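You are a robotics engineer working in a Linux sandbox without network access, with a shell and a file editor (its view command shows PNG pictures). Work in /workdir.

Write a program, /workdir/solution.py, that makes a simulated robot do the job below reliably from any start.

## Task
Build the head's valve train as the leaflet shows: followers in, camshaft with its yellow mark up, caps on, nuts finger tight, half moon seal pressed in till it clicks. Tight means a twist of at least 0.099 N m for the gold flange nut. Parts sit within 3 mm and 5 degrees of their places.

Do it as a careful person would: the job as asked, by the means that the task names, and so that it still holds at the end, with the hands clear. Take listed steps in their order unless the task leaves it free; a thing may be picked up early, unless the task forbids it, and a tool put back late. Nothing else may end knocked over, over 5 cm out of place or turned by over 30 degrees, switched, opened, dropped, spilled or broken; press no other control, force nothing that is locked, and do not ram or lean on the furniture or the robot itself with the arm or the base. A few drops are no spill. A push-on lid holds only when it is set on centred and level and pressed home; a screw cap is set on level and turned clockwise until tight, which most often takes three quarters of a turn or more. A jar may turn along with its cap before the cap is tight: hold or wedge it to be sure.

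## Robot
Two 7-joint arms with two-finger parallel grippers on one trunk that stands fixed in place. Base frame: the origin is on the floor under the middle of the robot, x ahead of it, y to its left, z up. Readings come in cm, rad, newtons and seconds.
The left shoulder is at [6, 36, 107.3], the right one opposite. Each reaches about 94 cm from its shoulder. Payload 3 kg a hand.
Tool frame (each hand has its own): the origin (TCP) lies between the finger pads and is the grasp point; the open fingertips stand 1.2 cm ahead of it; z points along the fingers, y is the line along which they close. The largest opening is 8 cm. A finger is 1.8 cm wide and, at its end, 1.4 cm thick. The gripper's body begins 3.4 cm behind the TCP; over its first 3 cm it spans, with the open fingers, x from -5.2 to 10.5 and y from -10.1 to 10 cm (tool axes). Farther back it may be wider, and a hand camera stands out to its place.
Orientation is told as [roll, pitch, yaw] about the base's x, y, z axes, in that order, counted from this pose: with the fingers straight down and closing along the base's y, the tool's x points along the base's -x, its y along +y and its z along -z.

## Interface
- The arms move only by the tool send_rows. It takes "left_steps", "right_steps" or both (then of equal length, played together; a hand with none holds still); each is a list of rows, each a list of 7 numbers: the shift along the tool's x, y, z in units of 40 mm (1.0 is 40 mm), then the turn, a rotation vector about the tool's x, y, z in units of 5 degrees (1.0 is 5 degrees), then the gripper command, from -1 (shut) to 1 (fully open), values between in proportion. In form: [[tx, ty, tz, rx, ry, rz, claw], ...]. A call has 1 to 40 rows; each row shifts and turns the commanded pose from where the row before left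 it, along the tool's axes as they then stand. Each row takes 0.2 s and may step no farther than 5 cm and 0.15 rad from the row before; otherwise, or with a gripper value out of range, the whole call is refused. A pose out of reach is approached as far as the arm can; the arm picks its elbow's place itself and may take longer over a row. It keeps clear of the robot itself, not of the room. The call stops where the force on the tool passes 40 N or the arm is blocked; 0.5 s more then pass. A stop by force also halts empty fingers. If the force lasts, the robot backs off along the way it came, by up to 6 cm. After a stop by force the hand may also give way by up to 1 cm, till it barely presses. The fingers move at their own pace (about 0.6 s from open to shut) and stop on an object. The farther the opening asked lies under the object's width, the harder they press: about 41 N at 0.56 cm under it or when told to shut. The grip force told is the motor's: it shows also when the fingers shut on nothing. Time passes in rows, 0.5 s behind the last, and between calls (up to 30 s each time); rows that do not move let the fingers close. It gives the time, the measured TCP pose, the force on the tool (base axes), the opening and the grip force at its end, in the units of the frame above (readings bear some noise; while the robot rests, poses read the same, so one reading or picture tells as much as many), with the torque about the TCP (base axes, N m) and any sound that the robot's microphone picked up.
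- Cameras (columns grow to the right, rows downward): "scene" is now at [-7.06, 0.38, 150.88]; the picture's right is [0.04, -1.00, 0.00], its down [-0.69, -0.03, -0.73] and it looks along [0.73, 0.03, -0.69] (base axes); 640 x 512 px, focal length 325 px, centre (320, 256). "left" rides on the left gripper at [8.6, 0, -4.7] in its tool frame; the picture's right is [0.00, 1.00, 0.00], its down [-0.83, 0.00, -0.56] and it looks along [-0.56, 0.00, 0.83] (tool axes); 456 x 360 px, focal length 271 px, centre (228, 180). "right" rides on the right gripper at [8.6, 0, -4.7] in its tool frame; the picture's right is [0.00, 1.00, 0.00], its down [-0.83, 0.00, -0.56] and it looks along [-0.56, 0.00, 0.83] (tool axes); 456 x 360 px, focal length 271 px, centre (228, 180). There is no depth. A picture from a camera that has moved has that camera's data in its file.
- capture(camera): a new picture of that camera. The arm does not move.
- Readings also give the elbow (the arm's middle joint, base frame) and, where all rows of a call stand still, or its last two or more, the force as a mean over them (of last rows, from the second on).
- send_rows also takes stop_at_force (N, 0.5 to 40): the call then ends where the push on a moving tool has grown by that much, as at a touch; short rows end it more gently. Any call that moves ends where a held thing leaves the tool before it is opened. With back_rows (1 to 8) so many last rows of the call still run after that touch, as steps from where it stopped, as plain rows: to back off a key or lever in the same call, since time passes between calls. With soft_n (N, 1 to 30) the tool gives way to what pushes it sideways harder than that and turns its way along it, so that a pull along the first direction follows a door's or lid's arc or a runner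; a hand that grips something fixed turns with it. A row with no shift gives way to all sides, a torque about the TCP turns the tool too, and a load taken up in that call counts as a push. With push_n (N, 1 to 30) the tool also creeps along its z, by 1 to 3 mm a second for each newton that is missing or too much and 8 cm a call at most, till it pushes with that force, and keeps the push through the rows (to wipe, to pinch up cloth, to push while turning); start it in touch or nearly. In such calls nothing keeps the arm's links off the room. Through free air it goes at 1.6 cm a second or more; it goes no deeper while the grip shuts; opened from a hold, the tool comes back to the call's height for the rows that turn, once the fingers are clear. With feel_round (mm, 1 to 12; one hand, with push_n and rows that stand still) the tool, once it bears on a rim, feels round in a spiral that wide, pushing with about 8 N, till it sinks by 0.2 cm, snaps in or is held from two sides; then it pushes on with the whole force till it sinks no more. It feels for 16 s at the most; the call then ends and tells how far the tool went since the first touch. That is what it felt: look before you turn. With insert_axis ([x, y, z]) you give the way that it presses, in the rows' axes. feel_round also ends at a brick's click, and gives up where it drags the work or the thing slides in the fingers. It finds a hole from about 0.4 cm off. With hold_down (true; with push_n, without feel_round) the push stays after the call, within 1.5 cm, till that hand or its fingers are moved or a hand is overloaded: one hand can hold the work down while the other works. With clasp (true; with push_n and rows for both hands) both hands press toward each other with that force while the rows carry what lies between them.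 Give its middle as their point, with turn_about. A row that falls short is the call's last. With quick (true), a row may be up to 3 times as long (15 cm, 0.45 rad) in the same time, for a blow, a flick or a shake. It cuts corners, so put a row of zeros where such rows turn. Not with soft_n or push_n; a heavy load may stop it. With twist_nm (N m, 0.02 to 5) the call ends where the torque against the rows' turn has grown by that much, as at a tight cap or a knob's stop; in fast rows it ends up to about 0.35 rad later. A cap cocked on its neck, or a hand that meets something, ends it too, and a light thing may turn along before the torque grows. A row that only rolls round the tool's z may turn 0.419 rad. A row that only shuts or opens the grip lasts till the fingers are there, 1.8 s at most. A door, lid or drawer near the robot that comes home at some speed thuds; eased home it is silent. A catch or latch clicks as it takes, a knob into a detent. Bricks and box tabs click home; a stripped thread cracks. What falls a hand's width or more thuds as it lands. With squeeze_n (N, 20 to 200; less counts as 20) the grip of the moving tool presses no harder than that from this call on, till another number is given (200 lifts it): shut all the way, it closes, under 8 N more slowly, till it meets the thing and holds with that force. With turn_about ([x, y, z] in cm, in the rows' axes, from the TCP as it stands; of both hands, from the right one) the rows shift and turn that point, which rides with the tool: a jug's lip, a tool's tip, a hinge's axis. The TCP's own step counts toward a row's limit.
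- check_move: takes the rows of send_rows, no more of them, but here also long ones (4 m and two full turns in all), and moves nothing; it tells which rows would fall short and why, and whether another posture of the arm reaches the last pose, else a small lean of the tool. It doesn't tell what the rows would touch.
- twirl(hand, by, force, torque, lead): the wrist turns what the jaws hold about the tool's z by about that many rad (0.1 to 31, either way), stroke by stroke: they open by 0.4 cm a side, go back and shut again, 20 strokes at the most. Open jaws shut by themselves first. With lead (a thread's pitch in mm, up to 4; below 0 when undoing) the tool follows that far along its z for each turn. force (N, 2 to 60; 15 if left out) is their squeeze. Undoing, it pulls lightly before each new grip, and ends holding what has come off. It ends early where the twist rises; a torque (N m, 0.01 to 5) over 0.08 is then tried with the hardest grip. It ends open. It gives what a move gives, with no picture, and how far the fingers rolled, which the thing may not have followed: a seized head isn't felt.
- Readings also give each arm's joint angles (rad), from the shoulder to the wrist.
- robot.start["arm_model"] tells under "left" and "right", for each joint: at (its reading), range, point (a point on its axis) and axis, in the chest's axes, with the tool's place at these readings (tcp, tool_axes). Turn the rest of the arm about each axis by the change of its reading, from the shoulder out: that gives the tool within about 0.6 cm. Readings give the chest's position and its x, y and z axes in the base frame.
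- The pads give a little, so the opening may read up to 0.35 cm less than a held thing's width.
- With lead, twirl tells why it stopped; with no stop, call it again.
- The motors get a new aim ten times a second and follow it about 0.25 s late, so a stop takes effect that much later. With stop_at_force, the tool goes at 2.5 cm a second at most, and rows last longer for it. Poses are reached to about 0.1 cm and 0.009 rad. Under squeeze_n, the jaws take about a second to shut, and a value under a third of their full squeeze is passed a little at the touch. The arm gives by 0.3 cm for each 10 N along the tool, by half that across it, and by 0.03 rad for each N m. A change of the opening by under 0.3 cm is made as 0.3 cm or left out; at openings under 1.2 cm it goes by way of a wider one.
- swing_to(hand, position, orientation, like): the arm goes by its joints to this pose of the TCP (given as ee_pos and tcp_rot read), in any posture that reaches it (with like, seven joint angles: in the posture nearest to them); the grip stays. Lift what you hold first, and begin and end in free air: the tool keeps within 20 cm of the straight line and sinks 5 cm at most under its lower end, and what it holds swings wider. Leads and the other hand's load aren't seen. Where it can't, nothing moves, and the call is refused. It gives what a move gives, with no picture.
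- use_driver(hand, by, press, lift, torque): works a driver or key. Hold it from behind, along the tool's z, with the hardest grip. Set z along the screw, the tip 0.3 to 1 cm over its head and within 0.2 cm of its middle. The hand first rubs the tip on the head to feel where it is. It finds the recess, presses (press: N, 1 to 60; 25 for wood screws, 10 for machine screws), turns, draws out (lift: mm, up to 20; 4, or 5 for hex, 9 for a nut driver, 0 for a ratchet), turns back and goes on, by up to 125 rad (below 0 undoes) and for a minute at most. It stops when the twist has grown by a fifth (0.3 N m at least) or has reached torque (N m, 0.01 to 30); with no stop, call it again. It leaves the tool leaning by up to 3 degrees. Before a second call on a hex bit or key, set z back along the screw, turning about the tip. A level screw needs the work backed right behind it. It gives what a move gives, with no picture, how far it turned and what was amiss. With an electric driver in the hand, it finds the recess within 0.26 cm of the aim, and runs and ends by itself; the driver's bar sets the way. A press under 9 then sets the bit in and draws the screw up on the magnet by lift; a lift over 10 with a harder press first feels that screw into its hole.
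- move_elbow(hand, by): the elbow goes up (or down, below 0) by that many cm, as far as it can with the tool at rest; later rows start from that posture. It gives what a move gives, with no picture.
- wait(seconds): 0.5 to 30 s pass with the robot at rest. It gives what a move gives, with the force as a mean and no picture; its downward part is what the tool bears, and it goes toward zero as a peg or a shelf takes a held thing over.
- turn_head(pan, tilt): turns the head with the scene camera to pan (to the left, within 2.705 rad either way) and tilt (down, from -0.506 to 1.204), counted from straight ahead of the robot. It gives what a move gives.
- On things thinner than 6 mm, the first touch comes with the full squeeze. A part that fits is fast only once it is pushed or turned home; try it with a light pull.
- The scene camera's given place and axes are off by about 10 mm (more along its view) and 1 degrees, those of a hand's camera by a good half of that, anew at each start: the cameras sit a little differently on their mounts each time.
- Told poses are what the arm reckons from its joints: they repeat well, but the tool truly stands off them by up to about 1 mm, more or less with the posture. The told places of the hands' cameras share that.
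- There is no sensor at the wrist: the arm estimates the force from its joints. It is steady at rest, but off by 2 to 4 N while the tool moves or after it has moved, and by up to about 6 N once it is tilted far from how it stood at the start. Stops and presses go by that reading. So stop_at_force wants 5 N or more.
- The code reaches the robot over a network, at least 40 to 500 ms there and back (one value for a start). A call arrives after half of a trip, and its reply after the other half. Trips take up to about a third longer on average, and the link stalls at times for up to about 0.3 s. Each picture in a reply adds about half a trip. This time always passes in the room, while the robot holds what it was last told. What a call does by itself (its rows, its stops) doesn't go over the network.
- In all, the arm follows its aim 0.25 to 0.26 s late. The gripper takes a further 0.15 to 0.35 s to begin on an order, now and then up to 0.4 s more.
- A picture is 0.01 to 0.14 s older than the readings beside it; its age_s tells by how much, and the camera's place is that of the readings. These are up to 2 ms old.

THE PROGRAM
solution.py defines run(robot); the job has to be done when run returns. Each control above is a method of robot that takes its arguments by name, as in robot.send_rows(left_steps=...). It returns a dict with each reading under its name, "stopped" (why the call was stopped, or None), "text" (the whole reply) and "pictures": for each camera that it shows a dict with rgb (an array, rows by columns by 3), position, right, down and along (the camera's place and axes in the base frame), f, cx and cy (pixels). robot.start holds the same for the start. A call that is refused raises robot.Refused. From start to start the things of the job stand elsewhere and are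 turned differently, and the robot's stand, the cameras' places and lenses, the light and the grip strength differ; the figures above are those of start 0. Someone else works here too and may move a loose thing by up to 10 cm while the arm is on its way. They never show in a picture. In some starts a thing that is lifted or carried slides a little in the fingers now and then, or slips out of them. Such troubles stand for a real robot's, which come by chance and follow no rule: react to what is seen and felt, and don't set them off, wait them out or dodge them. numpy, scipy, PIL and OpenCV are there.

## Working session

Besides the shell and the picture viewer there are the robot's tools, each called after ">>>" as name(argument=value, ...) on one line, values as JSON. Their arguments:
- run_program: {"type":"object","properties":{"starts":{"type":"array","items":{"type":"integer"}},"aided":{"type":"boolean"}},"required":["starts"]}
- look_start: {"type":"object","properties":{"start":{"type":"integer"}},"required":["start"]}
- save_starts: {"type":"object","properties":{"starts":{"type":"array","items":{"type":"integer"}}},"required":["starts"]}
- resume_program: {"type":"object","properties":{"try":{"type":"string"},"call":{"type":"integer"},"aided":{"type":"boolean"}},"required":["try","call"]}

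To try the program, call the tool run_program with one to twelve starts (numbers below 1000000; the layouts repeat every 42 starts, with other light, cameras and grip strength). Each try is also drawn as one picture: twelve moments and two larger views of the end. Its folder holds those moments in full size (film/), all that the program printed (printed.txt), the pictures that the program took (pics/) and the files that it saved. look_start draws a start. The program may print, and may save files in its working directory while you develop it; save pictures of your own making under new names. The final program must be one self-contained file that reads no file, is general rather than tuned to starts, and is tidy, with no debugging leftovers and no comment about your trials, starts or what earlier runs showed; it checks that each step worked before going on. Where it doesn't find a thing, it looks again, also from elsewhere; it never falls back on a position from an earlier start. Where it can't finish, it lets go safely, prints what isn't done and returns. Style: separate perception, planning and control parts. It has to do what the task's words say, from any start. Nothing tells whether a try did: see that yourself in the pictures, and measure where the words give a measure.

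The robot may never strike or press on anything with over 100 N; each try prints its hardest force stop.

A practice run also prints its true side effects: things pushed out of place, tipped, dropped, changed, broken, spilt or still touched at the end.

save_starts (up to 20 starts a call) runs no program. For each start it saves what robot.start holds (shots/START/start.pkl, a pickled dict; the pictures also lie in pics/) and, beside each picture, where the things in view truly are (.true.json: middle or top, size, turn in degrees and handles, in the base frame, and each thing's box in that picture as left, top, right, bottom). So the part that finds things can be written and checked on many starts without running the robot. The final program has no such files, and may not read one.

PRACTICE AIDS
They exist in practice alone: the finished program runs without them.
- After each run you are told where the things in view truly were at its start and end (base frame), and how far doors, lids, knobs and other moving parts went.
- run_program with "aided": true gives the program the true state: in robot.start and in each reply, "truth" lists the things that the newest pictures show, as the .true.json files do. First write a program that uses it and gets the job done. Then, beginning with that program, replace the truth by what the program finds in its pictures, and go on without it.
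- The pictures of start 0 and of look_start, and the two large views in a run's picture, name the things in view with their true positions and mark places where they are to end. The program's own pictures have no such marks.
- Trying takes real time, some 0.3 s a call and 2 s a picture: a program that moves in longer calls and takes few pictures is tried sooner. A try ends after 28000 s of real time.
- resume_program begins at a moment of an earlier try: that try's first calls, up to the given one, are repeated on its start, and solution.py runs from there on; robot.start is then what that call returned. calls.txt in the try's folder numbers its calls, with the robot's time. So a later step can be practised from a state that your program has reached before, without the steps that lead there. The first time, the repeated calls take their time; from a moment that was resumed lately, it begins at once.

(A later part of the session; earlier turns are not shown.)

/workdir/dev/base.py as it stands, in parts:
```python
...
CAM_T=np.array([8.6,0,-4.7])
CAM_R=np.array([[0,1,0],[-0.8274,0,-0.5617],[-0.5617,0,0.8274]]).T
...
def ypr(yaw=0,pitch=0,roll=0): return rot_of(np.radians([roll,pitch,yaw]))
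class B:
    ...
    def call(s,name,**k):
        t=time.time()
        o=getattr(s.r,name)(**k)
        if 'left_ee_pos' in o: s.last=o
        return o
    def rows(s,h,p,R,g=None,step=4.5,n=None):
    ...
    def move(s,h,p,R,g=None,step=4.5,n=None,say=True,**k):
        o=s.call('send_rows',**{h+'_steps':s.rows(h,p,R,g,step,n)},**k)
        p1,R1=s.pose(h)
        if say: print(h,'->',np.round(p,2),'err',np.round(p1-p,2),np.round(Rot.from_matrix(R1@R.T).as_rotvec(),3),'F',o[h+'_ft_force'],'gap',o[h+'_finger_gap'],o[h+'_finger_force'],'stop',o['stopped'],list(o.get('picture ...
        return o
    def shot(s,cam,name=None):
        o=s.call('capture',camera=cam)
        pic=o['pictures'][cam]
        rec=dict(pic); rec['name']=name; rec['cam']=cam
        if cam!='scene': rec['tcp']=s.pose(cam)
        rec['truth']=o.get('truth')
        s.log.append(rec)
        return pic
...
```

View /workdir/view/a.png

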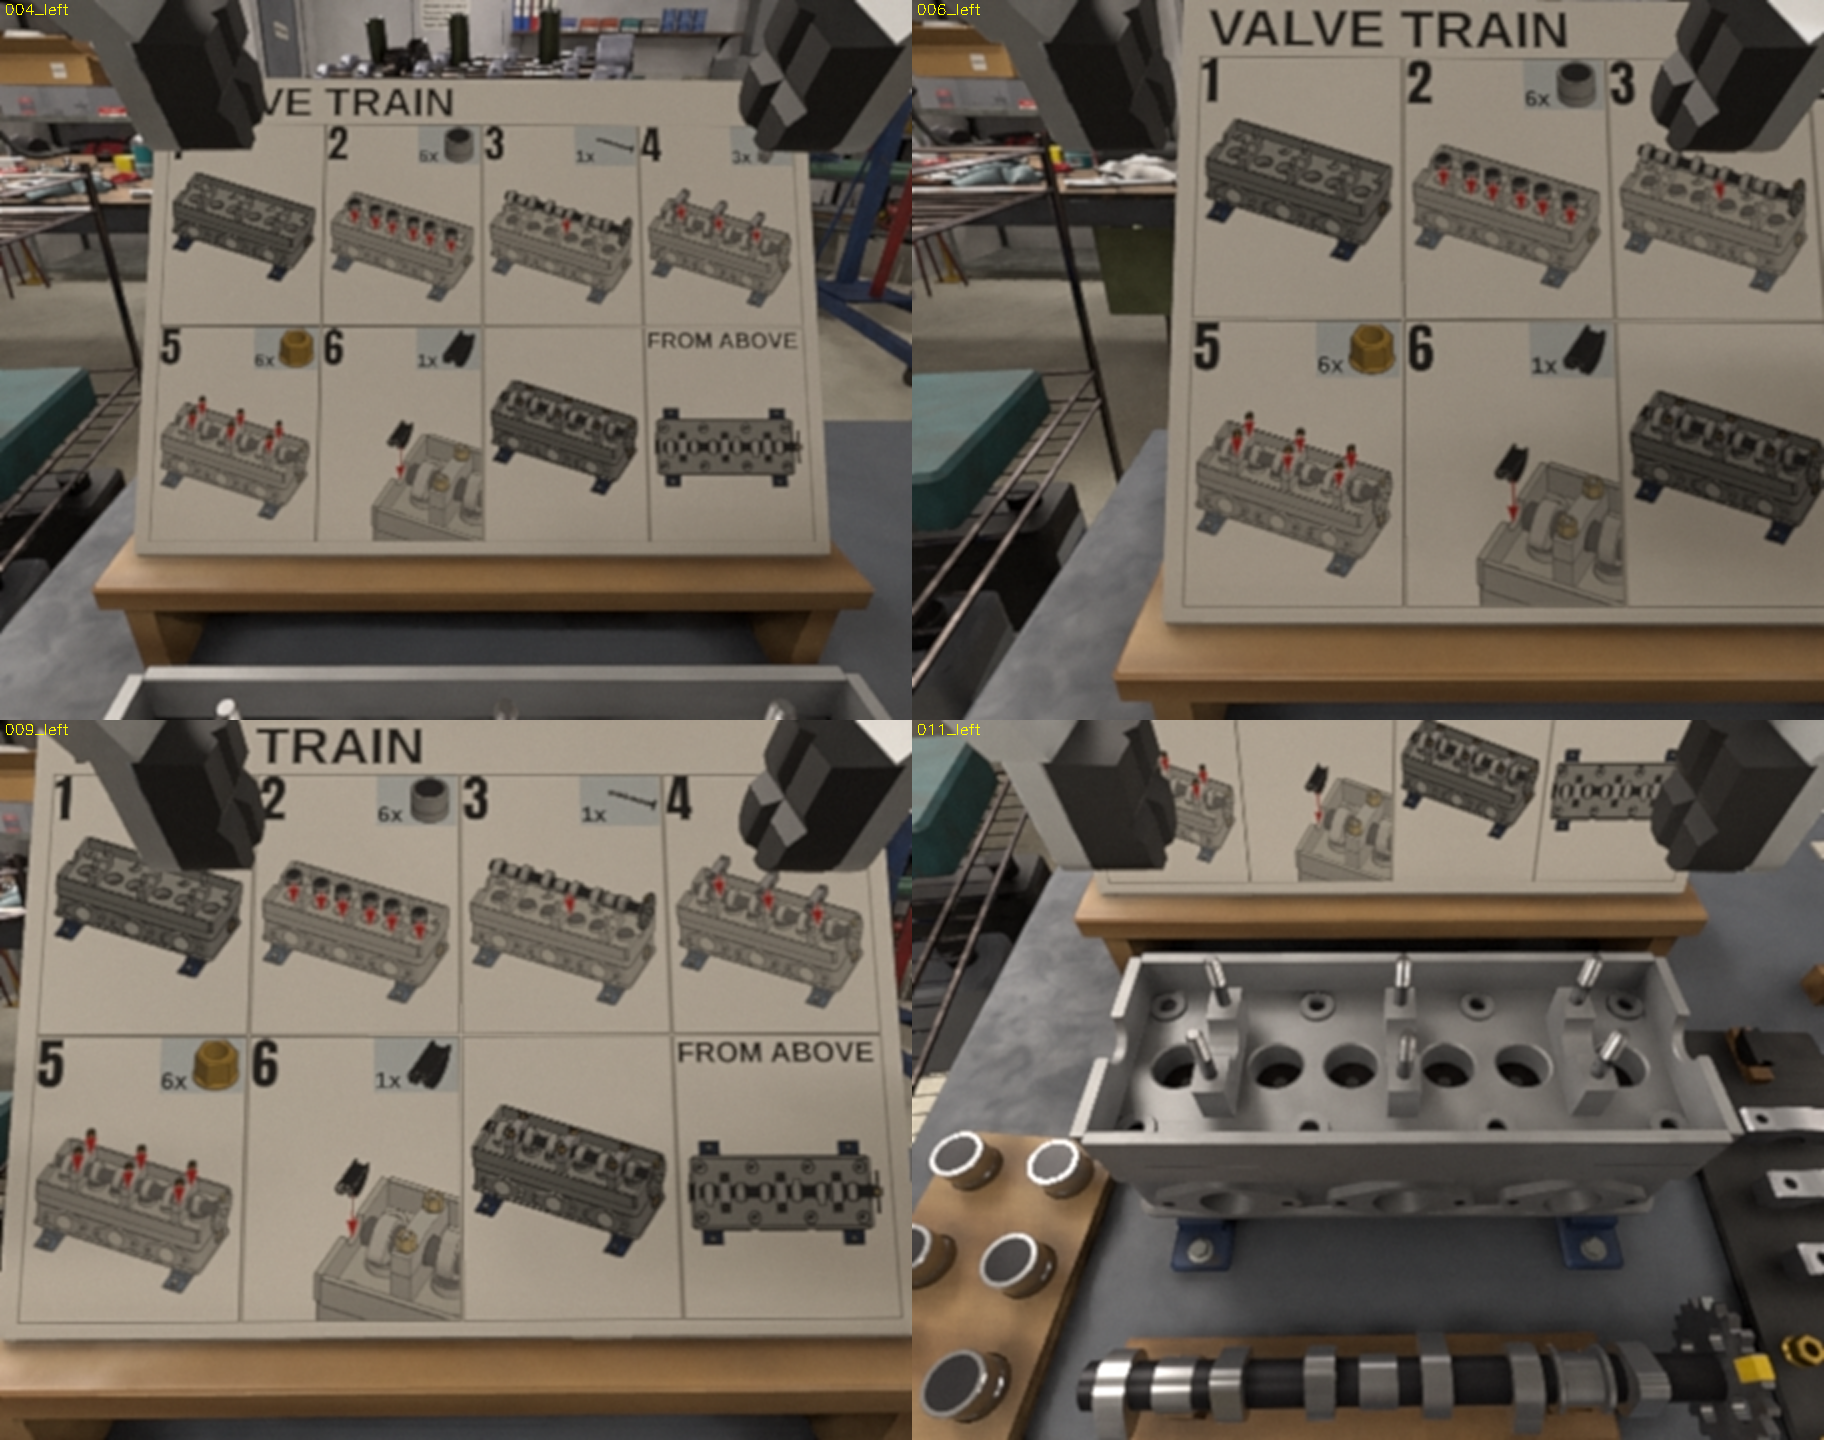

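View /workdir/view/b.png

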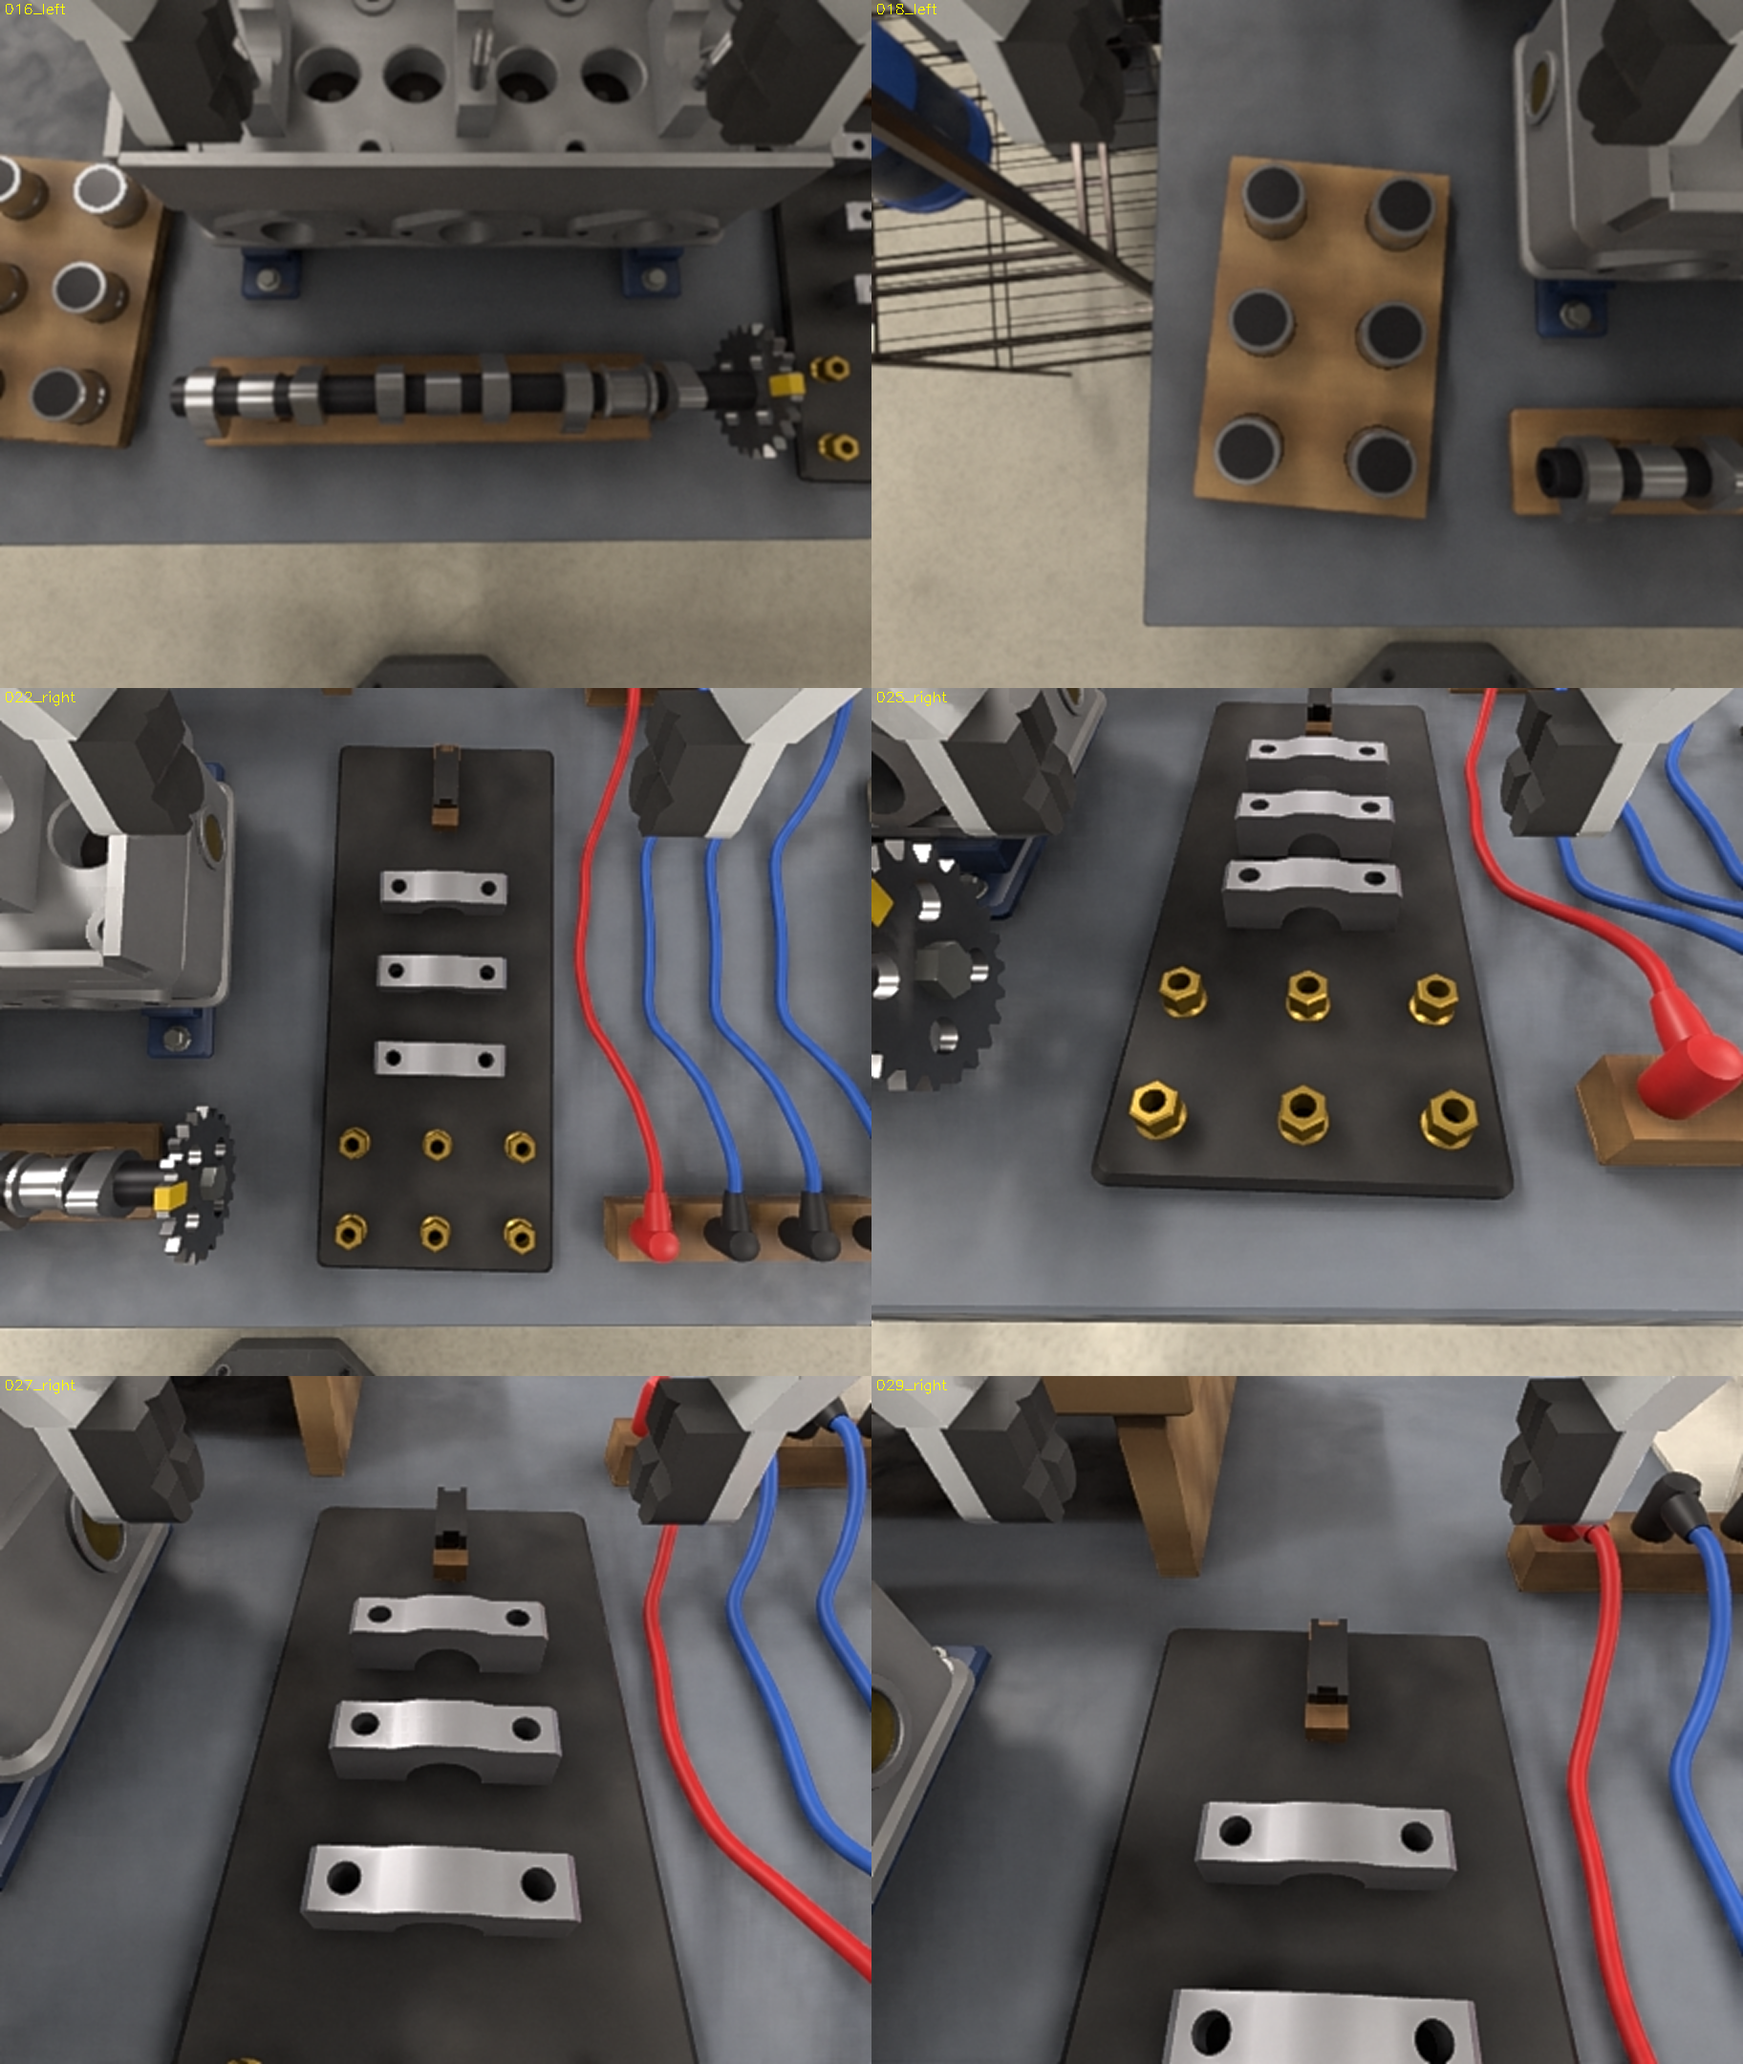

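```bash
cd /workdir; cat > dev/tools.py <<'E'
import pickle,cv2,numpy as np
def load(run): return pickle.load(open(f'/workdir/runs/{run}/log.pkl','rb'))
def ray(p,u,v):
    d=np.array(p['along'])+(u-p['cx'])/p['f']*np.array(p['right'])+(v-p['cy'])/p['f']*np.array(p['down'])
    return np.array(p['position'],float),d/np.linalg.norm(d)
def proj(p,X):
    d=np.asarray(X,float)-p['position']; z=d@p['along']
    return np.stack([p['cx']+p['f']*(d@p['right'])/z,p['cy']+p['f']*(d@p['down'])/z],-1)
def tri(obs):
    A=np.zeros((3,3));b=np.zeros(3)
    for p,u,v in obs:
        o,d=ray(p,u,v);M=np.eye(3)-np.outer(d,d);A+=M;b+=M@o
    X=np.linalg.solve(A,b)
    return X,[np.round(proj(p,X)-(u,v),1) for p,u,v in obs]
def ortho(p,z,x0,x1,y0,y1,s=20):
    xs=np.arange(x1,x0,-1/s);ys=np.arange(y1,y0,-1/s)
    G=np.stack([*np.meshgrid(xs,ys,indexing='ij'),np.full((len(xs),len(ys)),z)],-1)
    uv=(proj(p,G)-0.5).astype(np.float32)
    return cv2.remap(p['rgb'],uv[...,0],uv[...,1],cv2.INTER_CUBIC)
def save(n,im): cv2.imwrite(f'/workdir/view/{n}.png',np.ascontiguousarray(im[...,::-1]) if im.ndim==3 else im)
E
cat > /tmp/t.py <<'E'
import sys; sys.path.insert(0,'/workdir/dev')
from tools import *
L={p['name']:p for p in load('005_start0')}
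a,b,c=L['head'],L['headtop'],L['camtop']
def A(x,y): return (a,456-(x-912)/2,360-(y-720)/2)
k=1824/1764
def C(x,y): return (c,456-x*k/2,360-y*k/2)
print('bore2',tri([A(1276,1066),C(331,75)]))
print('bore5',tri([A(1523,1067),C(621,74)]))
print('wall FL',tri([A(1085,1138),C(120,160)]))
print('wall FR',tri([A(1732,1139),C(838,161)]))
print('foot L',tri([A(1200,1249),C(272,281)]))
print('yellow',tri([A(1753,1368),C(797,388)]))
print('stud',tri([A(1406,1041),C(490,32)]))
for n,p in L.items():
    if p['cam']!='scene':
        t,R=p['tcp']; print(n,np.round(R.T@(p['position']-t),2),np.round(R.T@p['along'],4),np.round(R.T@p['right'],4))
E
python3 /tmp/t.py
```

```text
bore2 (array([70.61155494,  2.66379223, 93.77421578]), [array([-0.7,  0.2]), array([ 0.9, -0.3])])
bore5 (array([72.45887194, -5.30314228, 91.24381192]), [array([2.1, 1.5]), array([-2.4, -2.1])])
wall FL (array([69.86378912,  9.19919825, 91.03615332]), [array([-1.8,  2.3]), array([ 1.6, -2.9])])
wall FR (array([ 72.22827722, -15.09789417,  86.54470576]), [array([2.5, 3. ]), array([-1.8, -3.7])])
foot L (array([67.52533653,  6.08710591, 86.91229075]), [array([-1.6,  3. ]), array([ 1.4, -3.1])])
yellow (array([ 64.32724067, -16.7478907 ,  80.14019229]), [array([0.2, 2.6]), array([ 0.5, -2.2])])
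stud (array([69.54366876, -0.89022919, 96.30414194]), [array([1.1, 0.4]), array([-1.4, -0.6])])
leaf [ 8.56 -0.04 -4.69] [-0.5626 -0.0014  0.8268] [-6.0e-04  1.0e+00  1.2e-03]
leafL [ 8.53  0.05 -4.58] [-0.5621  0.0018  0.8271] [ 8.0e-04  1.0e+00 -1.7e-03]
leafR [ 8.57 -0.02 -4.57] [-0.563  -0.0012  0.8265] [-1.5e-03  1.0e+00  4.0e-04]
head [ 8.49 -0.13 -4.7 ] [-5.595e-01  2.000e-04  8.288e-01] [ 3.e-04  1.e+00 -0.e+00]
headtop [ 8.52 -0.08 -4.64] [-5.602e-01  7.000e-04  8.284e-01] [-5.0e-04  1.0e+00 -1.2e-03]
camtop [ 8.49 -0.11 -4.79] [-0.5631 -0.0013  0.8264] [-5.0e-04  1.0e+00  1.2e-03]
foltop [ 8.49 -0.02 -4.73] [-0.5626  0.0021  0.8267] [ 8.0e-04  1.0e+00 -1.9e-03]
tray [ 8.66  0.21 -4.8 ] [-0.5634 -0.0043  0.8261] [-0.003  1.     0.003]
nuts [ 8.55  0.08 -4.63] [-0.5598  0.0009  0.8287] [ 6.e-04  1.e+00 -7.e-04]
caps [ 8.55  0.05 -4.76] [-5.622e-01  2.000e-04  8.270e-01] [8.e-04 1.e+00 3.e-04]
seal [ 8.53  0.04 -4.75] [-0.5629 -0.001   0.8266] [-7.e-04  1.e+00  6.e-04]
```

```bash
cd /workdir; cat > dev/e2.py <<'E'
SH={'left':np.array([6,36,107.3]),'right':np.array([6,-36,107.3])}
def wrist(h,p,R):
    f=np.array(p)-20.7*R[:,2]; d=f-SH[h]; z=R[:,2]; a=d@z; r=np.linalg.norm(d-a*z)
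    return np.hypot(a,r-8.8)
def run(robot):
    b=B(robot)
    o=b.call('capture',camera='left'); print(o.keys()); print(o['text'])
    def look(h,t,d,yaw,el,name):
        R=ypr(yaw,el-55.83); p=np.array(t)-d*(R@CAM_R[:,2])-R@CAM_T
        print('wrist',round(wrist(h,p,R),1))
        b.move(h,p,R)
        for i in range(2):
            o=b.call('wait',seconds=0.5); print('   ',o[h+'_ee_pos'],o[h+'_tcp_rot'],o[h+'_joint angles'])
        b.shot(h,name)
    b.move('right',[50,-45,105],ypr())
    for y in (14,10,6,2,-2,-6):
        p=[78,y,97]; print('wrist',round(wrist('left',p,ypr()),1))
        o=b.call('check_move',left_steps=b.rows('left',p,ypr(),n=1)); print(o['text'], list(o.keys()))
    look('left',[78,0,84],28,0,56,'L0')
    look('left',[78,6,84],22,0,65,'L1')
    look('left',[78,4,84],24,-45,60,'L2')
    look('left',[78,4,84],24,-90,60,'L3')
    look('left',[78,10,84],19,-90,56,'L4')
    look('left',[78,10,84],19,-45,70,'L5')
    look('left',[78,10,84],19,0,70,'L6')
    look('left',[78,10,84],22,45,56,'L7')
    look('left',[78,-2,84],24,0,45,'L8')
    b.move('left',[55,36,105],ypr())
    look('right',[78,-2,84],28,0,56,'R0')
    look('right',[78,-8,84],22,0,65,'R1')
    look('right',[78,-6,84],24,45,60,'R2')
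    look('right',[78,-6,84],24,90,60,'R3')
    look('right',[78,-12,84],19,90,56,'R4')
    look('right',[78,-12,84],19,45,70,'R5')
    look('right',[78,-12,84],19,0,70,'R6')
    look('right',[78,-12,84],22,-45,56,'R7')
    look('right',[78,0,84],24,0,45,'R8')
    b.move('right',[60,-28,100],ypr())
    look('right',[84,-28,74],20,45,56,'S0')
    look('right',[84,-28,74],20,85,50,'S1')
    look('right',[84,-28,74],20,-45,56,'S2')
    look('right',[84,-28,74],20,0,56,'S3')
    b.move('right',[60,-28,100],ypr())
    look('right',[64,-10,76],20,0,56,'C0')
    look('right',[64,-12,76],20,60,56,'C1')
    look('right',[64,0,76],25,0,70,'C2')
    b.move('right',[50,-45,105],ypr())
    b.save()
E
cat dev/base.py dev/e2.py > solution.py
```

```text
(no output)
```

>>> run_program(starts=[0])

```text
start 0: the program ran to its end; ended at 129 s after 112 calls; force stops 0; side effects: none; picture: runs/006_start0/film.png
truly, at the start (base frame, cm): cam follower middle [65.1, 27.5, 74.3], turned -95.0 degrees; cam follower middle [64.6, 21.3, 74.3], turned -95.0 degrees; cam follower middle [71.1, 26.9, 74.3], turned -95.0 degrees; cam follower middle [70.5, 20.8, 74.3], turned -95.0 degrees; cam follower middle [77.1, 26.4, 74.3], turned -95.0 degrees; cam follower middle [76.5, 20.2, 74.3], turned -95.0 degrees; new camshaft middle [64.5, -1.0, 76.2], turned -90.0 degrees; cam cap middle [70.5, -27.6, 73.8], turned -2.0 degrees; cam cap middle [75.1, -27.8, 73.8], turned -2.0 degrees; cam cap middle [79.7, -27.9, 73.8], turned -2.0 degrees; gold flange nut middle [61.4, -22.9, 73.3], turned -92.0 degrees; gold flange nut middle [61.3, -27.4, 73.3], turned -92.0 degrees; gold flange nut middle [61.2, -31.9, 73.3], turned -92.0 degrees; gold flange nut middle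 [66.0, -23.0, 73.3], turned -92.0 degrees; gold flange nut middle [65.9, -27.5, 73.3], turned -92.0 degrees; gold flange nut middle [65.8, -32.0, 73.3], turned -92.0 degrees
truly, at the end (base frame, cm): cam follower middle [65.1, 27.5, 74.3], turned -95.0 degrees; cam follower middle [64.6, 21.3, 74.3], turned -95.0 degrees; cam follower middle [71.1, 26.9, 74.3], turned -95.0 degrees; cam follower middle [70.5, 20.8, 74.3], turned -95.0 degrees; cam follower middle [77.1, 26.4, 74.3], turned -95.0 degrees; cam follower middle [76.5, 20.2, 74.3], turned -95.0 degrees; new camshaft middle [64.5, -1.0, 76.2], turned -90.0 degrees; cam cap middle [70.5, -27.6, 73.8], turned -2.0 degrees; cam cap middle [75.1, -27.8, 73.8], turned -2.0 degrees; cam cap middle [79.7, -27.9, 73.8], turned -2.0 degrees; gold flange nut middle [61.4, -22.9, 73.3], turned -92.0 degrees; gold flange nut middle [61.3, -27.4, 73.3], turned -92.0 degrees; gold flange nut middle [61.2, -31.9, 73.3], turned -92.0 degrees; gold flange nut middle [66.0, -23.0, 73.3], turned -92.0 degrees; gold flange nut middle [65.9, -27.5, 73.3], turned -92.0 degrees; gold flange nut middle [65.8, -32.0, 73.3], turned -92.0 degrees
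[] t 91.4
    [82.1, -29.86, 85.72] [0.002, 0.005, 0.782] [0.024, 0.949, 0.087, 1.161, -0.086, 1.042, -0.663]
    [82.1, -29.86, 85.72] [0.002, 0.007, 0.782] [0.024, 0.949, 0.087, 1.161, -0.086, 1.042, -0.663]
wrist 68.7
right -> [ 83.67 -31.81  85.52] err [ 0.04 -0.04  0.  ] [ 0.006 -0.005  0.01 ] F [-1.3, 0.5, -0.3] gap 8.0 0.2 stop None [] t 95.8
    [83.7, -31.86, 85.51] [-0.003, -0.108, 1.489] [-0.122, 1.019, 0.258, 1.073, -0.129, 1.052, -1.414]
    [83.7, -31.86, 85.51] [-0.003, -0.108, 1.489] [-0.122, 1.019, 0.258, 1.073, -0.129, 1.052, -1.414]
wrist 68.0
right -> [ 82.16 -26.16  85.86] err [-0.04  0.07 -0.01] [-0.001  0.001 -0.007] F [0.4, -0.5, -0.4] gap 8.0 0.0 stop None [] t 102.5
    [82.16, -26.07, 85.8] [-0.002, 0.004, -0.787] [0.234, 0.972, -0.166, 1.126, 0.159, 1.059, 0.848]
    [82.15, -26.07, 85.8] [-0.002, 0.004, -0.787] [0.234, 0.972, -0.166, 1.126, 0.159, 1.059, 0.848]
wrist 67.1
right -> [ 81.4  -28.    85.86] err [-0.1  0.   0. ] [-0.005  0.     0.005] F [2.4, 0.8, -0.9] gap 8.0 0.0 stop None [] t 107.0
    [81.34, -28.02, 85.89] [-0.003, 0.003, 0.0] [0.133, 0.918, -0.038, 1.213, 0.031, 1.016, 0.093]
    [81.34, -28.02, 85.9] [-0.003, 0.003, 0.0] [0.133, 0.918, -0.038, 1.213, 0.031, 1.016, 0.093]
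right -> [ 60 -28 100] err [ 0.05  0.05 -0.08] [-0.003 -0.002 -0.   ] F [0.6, 0.2, 0.6] gap 8.0 0.1 stop None [] t 111.5
wrist 52.5
right -> [ 61.4  -10.    87.86] err [-0.02  0.07  0.17] [ 0.     0.006 -0.004] F [0.3, -1.0, -1.3] gap 8.0 0.0 stop None [] t 113.1
    [61.39, -9.98, 87.98] [0.002, 0.007, -0.002] [0.372, 0.447, 0.07, 1.979, -0.038, 0.724, 0.464]
    [61.39, -9.98, 87.98] [0.002, 0.007, -0.002] [0.372, 0.447, 0.07, 1.979, -0.038, 0.724, 0.464]
wrist 52.0
right -> [ 62.7  -14.25  87.86] err [0.03 0.01 0.04] [-0.003 -0.002  0.005] F [-0.3, 0.3, -0.6] gap 8.0 0.0 stop None [] t 118.1
    [62.73, -14.23, 87.9] [-0.003, 0.005, 1.047] [0.147, 0.447, 0.229, 1.998, -0.159, 0.716, -0.574]
    [62.73, -14.23, 87.9] [-0.003, 0.005, 1.047] [0.147, 0.447, 0.229, 1.998, -0.159, 0.716, -0.574]
wrist 63.3
right -> [62.64  0.   92.83] err [-0.01 -0.05 -0.03] [ 0.002  0.003 -0.   ] F [0.4, -1.8, -1.2] gap 8.0 0.0 stop None [] t 123.1
    [62.61, -0.02, 92.83] [0.003, 0.248, 0.005] [0.424, 0.651, 0.141, 1.466, 0.047, 1.241, 0.52]
    [62.61, -0.02, 92.82] [0.003, 0.248, 0.005] [0.424, 0.651, 0.141, 1.466, 0.047, 1.241, 0.52]
right -> [ 50 -45 105] err [-0.1  -0.01 -0.02] [ 0.005  0.002 -0.005] F [2.0, -0.1, -1.1] gap 8.0 0.1 stop None [] t 128.6
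```

```bash
cd /workdir; head -90 runs/006_start0/printed.txt | cut -c1-330; cat > /tmp/t.py <<'E'
import sys; sys.path.insert(0,'/workdir/dev')
from tools import *
L=load('006_start0')
ims=[]
for p in L:
    im=np.ascontiguousarray(p['rgb'][::-1,::-1]); cv2.putText(im,p['name'],(4,350),0,0.6,(255,255,0),2); ims.append(im)
while len(ims)%4: ims.append(0*ims[0])
rows=[np.hstack(ims[i:i+4]) for i in range(0,len(ims),4)]
save('a',np.vstack(rows[:4]));save('b',np.vstack(rows[4:]))
E
python3 /tmp/t.py
```

```text
dict_keys(['stopped', 'text', 'taken', 'pictures'])
taken
right -> [ 50 -45 105] err [-0.07  0.07 -0.01] [0.    0.    0.002] F [1.2, -0.6, -1.7] gap 8.0 0.0 stop None [] t 2.4
wrist 67.3
every row is in reach ['stopped', 'text', 'every row is in reach', 'pictures']
wrist 68.5
every row is in reach ['stopped', 'text', 'every row is in reach', 'pictures']
wrist 70.0
every row is in reach ['stopped', 'text', 'every row is in reach', 'pictures']
wrist 71.6
every row is in reach ['stopped', 'text', 'every row is in reach', 'pictures']
wrist 73.4
left hand would fall short: row 1 (row 1: the arm is stretched; short by 1.9 cm and 0.0 rad; no clear posture reaches the last pose from here; it does with the tool turned by [0.0, -0.524, 0.0] rad about the base axes) ['stopped', 'text', 'left hand would fall short', 'pictures']
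wrist 75.3
left hand would fall short: row 1 (row 1: the arm is stretched; short by 4.5 cm and 0.0 rad; no clear posture reaches the last pose from here; it does with the tool turned by [0.0, -0.524, 0.0] rad about the base axes) ['stopped', 'text', 'left hand would fall short', 'pictures']
wrist 67.4
left -> [ 70.93   0.   102.49] err [-0.03 -0.06  0.04] [ 0.004 -0.003 -0.   ] F [0.0, 0.8, -0.2] gap 8.0 0.0 stop None [] t 4.9
    [70.87, 0.01, 102.52] [0.0, 0.0, 0.0] [0.408, 0.684, 0.147, 1.19, -0.096, 1.274, 0.552]
    [70.87, 0.01, 102.51] [0.0, 0.0, 0.0] [0.408, 0.684, 0.147, 1.19, -0.096, 1.274, 0.552]
wrist 72.0
left -> [76.44  6.   97.93] err [-0.1   0.03 -0.11] [-0.004  0.004 -0.002] F [-1.0, 1.9, -0.9] gap 8.0 0.1 stop None [] t 9.1
    [76.32, 6.01, 97.85] [-0.004, 0.164, -0.003] [0.36, 1.134, 0.091, 0.487, -0.016, 1.674, 0.401]
    [76.32, 6.01, 97.85] [-0.004, 0.164, -0.003] [0.36, 1.134, 0.091, 0.485, -0.016, 1.674, 0.401]
wrist 69.2
left -> [75.34  6.66 99.47] err [ 0.16 -0.11  0.11] [ 0.004 -0.003  0.001] F [-1.0, 1.0, -1.4] gap 8.0 0.1 stop None [] t 13.6
    [75.5, 6.57, 99.58] [0.005, 0.073, -0.779] [0.321, 0.833, 0.154, 1.0, -0.145, 1.384, -0.319]
    [75.5, 6.57, 99.58] [0.005, 0.073, -0.779] [0.321, 0.833, 0.154, 1.0, -0.145, 1.384, -0.319]
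wrist 70.3
left -> [78.    7.77 99.47] err [-0.02 -0.02 -0.08] [ 0.004  0.002 -0.003] F [-1.9, 0.5, -0.5] gap 8.0 0.0 stop None [] t 18.1
    [77.99, 7.74, 99.41] [-0.002, 0.077, -1.571] [0.271, 0.915, 0.243, 0.88, -0.265, 1.401, -1.098]
    [77.99, 7.74, 99.41] [-0.002, 0.077, -1.571] [0.271, 0.915, 0.243, 0.88, -0.265, 1.401, -1.098]
wrist 67.6
left -> [78.   12.04 95.03] err [0.01 0.01 0.01] [-0.005 -0.002 -0.002] F [0.1, 0.3, 0.0] gap 8.0 0.1 stop None [] t 21.9
    [78.01, 12.06, 95.02] [0.002, -0.002, -1.573] [0.147, 0.824, 0.272, 1.166, -0.213, 1.176, -1.157]
    [78.01, 12.06, 95.02] [0.002, -0.002, -1.573] [0.147, 0.824, 0.272, 1.166, -0.213, 1.176, -1.157]
wrist 73.9
left -> [78.49  9.51 95.19] err [-0.3   0.68 -0.08] [-0.056 -0.026 -0.195] F [-1.3, 1.4, -1.3] gap 8.0 0.1 stop None [] t 26.4
    [78.2, 10.22, 95.12] [-0.016, 0.189, -0.986] [0.344, 1.187, 0.094, 0.459, -0.18, 1.663, -0.599]
    [78.2, 10.22, 95.11] [-0.016, 0.189, -0.986] [0.344, 1.187, 0.094, 0.459, -0.18, 1.663, -0.599]
wrist 74.1
left -> [78.69 10.   95.19] err [-0.6   0.29 -0.05] [-0.043 -0.045 -0.945] F [-1.0, 0.9, -1.0] gap 8.0 0.0 stop None [] t 29.9
    [78.09, 10.29, 95.15] [-0.018, 0.19, -0.952] [0.342, 1.189, 0.094, 0.454, -0.176, 1.67, -0.565]
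    [78.09, 10.29, 95.14] [-0.018, 0.19, -0.952] [0.342, 1.189, 0.094, 0.454, -0.176, 1.67, -0.565]
wrist 67.2
left -> [75.37  7.37 97.51] err [-0.06 -0.01 -0.01] [-0.004  0.004  0.008] F [-0.6, 1.0, -0.2] gap 8.0 0.2 stop None [] t 35.8
    [75.3, 7.34, 97.48] [0.0, 0.009, 0.789] [0.492, 0.754, -0.154, 1.203, 0.122, 1.197, 1.122]
    [75.3, 7.34, 97.48] [0.0, 0.009, 0.789] [0.492, 0.754, -0.154, 1.203, 0.122, 1.197, 1.122]
wrist 63.5
left -> [70.36 -2.   97.97] err [0.04 0.   0.01] [ 0.002 -0.003 -0.004] F [-1.0, 0.9, 0.1] gap 8.0 0.1 stop None [] t 40.2
    [70.38, -1.99, 97.94] [0.002, -0.19, 0.002] [0.592, 0.623, -0.051, 1.45, -0.089, 0.909, 0.602]
    [70.38, -1.99, 97.94] [0.002, -0.19, 0.0] [0.592, 0.623, -0.051, 1.45, -0.089, 0.909, 0.602]
left -> [ 55  36 105] err [ 0.07 -0.13  0.01] [ 0.     0.001 -0.002] F [-1.5, 1.3, -1.2] gap 8.0 0.0 stop None [] t 46.2
wrist 66.5
right -> [ 70.93  -2.   102.49] err [ 0.09 -0.1   0.03] [-0.002 -0.002  0.   ] F [0.6, -0.9, -1.0] gap 8.0 0.0 stop None [] t 49.1
    [71.03, -2.14, 102.5] [0.0, 0.0, 0.0] [0.363, 0.648, 0.169, 1.257, -0.106, 1.246, 0.532]
    [71.02, -2.14, 102.49] [0.0, 0.0, 0.0] [0.363, 0.648, 0.169, 1.257, -0.106, 1.246, 0.532]
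wrist 71.3
right -> [76.44 -8.   97.93] err [ 0.07  0.   -0.03] [ 0.002  0.004 -0.003] F [0.7, 0.8, -1.9] gap 8.0 0.0 stop None [] t 53.1
    [76.49, -7.97, 97.94] [0.002, 0.164, -0.003] [0.298, 1.007, 0.154, 0.719, -0.066, 1.573, 0.398]
    [76.49, -7.97, 97.93] [0.002, 0.164, -0.003] [0.298, 1.007, 0.154, 0.719, -0.066, 1.573, 0.398]
wrist 68.5
right -> [75.34 -8.66 99.47] err [-0.01  0.01  0.03] [-0.003  0.     0.004] F [0.4, 0.1, -1.1] gap 8.0 0.1 stop None [] t 58.3
    [75.32, -8.65, 99.5] [-0.002, 0.075, 0.787] [0.237, 0.789, 0.241, 1.089, -0.204, 1.353, -0.321]
    [75.33, -8.65, 99.5] [-0.002, 0.075, 0.789] [0.237, 0.789, 0.241, 1.089, -0.204, 1.353, -0.321]
wrist 69.6
right -> [78.   -9.77 99.47] err [ 0.   -0.04 -0.05] [ 0.003  0.004 -0.   ] F [-0.7, 0.3, -1.4] gap 8.0 0.1 stop None [] t 62.8
    [78.01, -9.82, 99.45] [0.002, 0.069, 1.568] [0.185, 0.871, 0.328, 0.97, -0.319, 1.368, -1.091]
    [78.01, -9.82, 99.45] [0.002, 0.069, 1.568] [0.185, 0.871, 0.328, 0.97, -0.319, 1.368, -1.091]
wrist 67.0
right -> [ 78.   -14.04  95.03] err [ 0.04  0.08 -0.02] [-0.002  0.002 -0.002] F [1.4, 0.7, 0.4] gap 8.0 0.0 stop None [] t 66.4
    [78.03, -14.08, 95.02] [0.002, 0.005, 1.569] [0.068, 0.813, 0.347, 1.203, -0.278, 1.175, -1.145]
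    [78.03, -14.07, 95.02] [0.002, 0.005, 1.569] [0.068, 0.813, 0.347, 1.203, -0.278, 1.175, -1.145]
wrist 73.2
right -> [ 78.49 -11.51  95.19] err [-0.19 -0.47  0.02] [ 0.032 -0.02   0.121] F [0.4, -0.2, -0.7] gap 8.0 0.0 stop None [] t 71.2
    [78.3, -11.99, 95.2] [0.007, 0.211, 0.909] [0.302, 1.173, 0.168, 0.487, -0.255, 1.676, -0.529]
    [78.3, -11.99, 95.21] [0.007, 0.211, 0.909] [0.302, 1.173, 0.168, 0.487, -0.255, 1.676, -0.529]
wrist 73.5
right -> [ 78.69 -12.    95.19] err [-0.53 -0.02 -0.03] [ 0.022 -0.031  0.84 ] F [2.1, 1.5, 0.2] gap 8.0 0.0 stop None [] t 74.7
    [78.16, -12.04, 95.12] [0.009, 0.213, 0.843] [0.302, 1.189, 0.171, 0.456, -0.248, 1.696, -0.468]
    [78.16, -12.04, 95.12] [0.009, 0.213, 0.843] [0.302, 1.189, 0.171, 0.456, -0.248, 1.696, -0.468]
wrist 66.4
right -> [75.37 -9.37 97.51] err [-0.01  0.04  0.06] [-0.001 -0.001  0.   ] F [1.7, -1.5, 0.0] gap 8.0 0.0 stop None [] t 80.3
    [75.37, -9.38, 97.54] [0.0, 0.002, -0.782] [0.382, 0.717, -0.024, 1.257, 0.019, 1.169, 1.138]
    [75.37, -9.38, 97.54] [0.0, 0.002, -0.782] [0.382, 0.717, -0.024, 1.257, 0.019, 1.169, 1.138]
wrist 62.4
right -> [70.36  0.   97.97] err [ 0.01 -0.01  0.05] [ 0.001 -0.001  0.004] F [0.8, -1.7, -1.3] gap 8.0 0.0 stop None [] t 84.8
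    [70.35, 0.02, 98.01] [0.003, -0.192, 0.002] [0.459, 0.586, 0.086, 1.513, -0.182, 0.885, 0.627]
    [70.35, 0.02, 98.01] [0.003, -0.192, 0.002] [0.459, 0.586, 0.086, 1.513, -0.182, 0.885, 0.627]
right -> [ 60 -28 100] err [-0.1   0.04  0.02] [-0.    -0.002 -0.003] F [1.6, -0.2, -0.8] gap 8.0 0.0 stop None [] t 89.5
wrist 67.7
```

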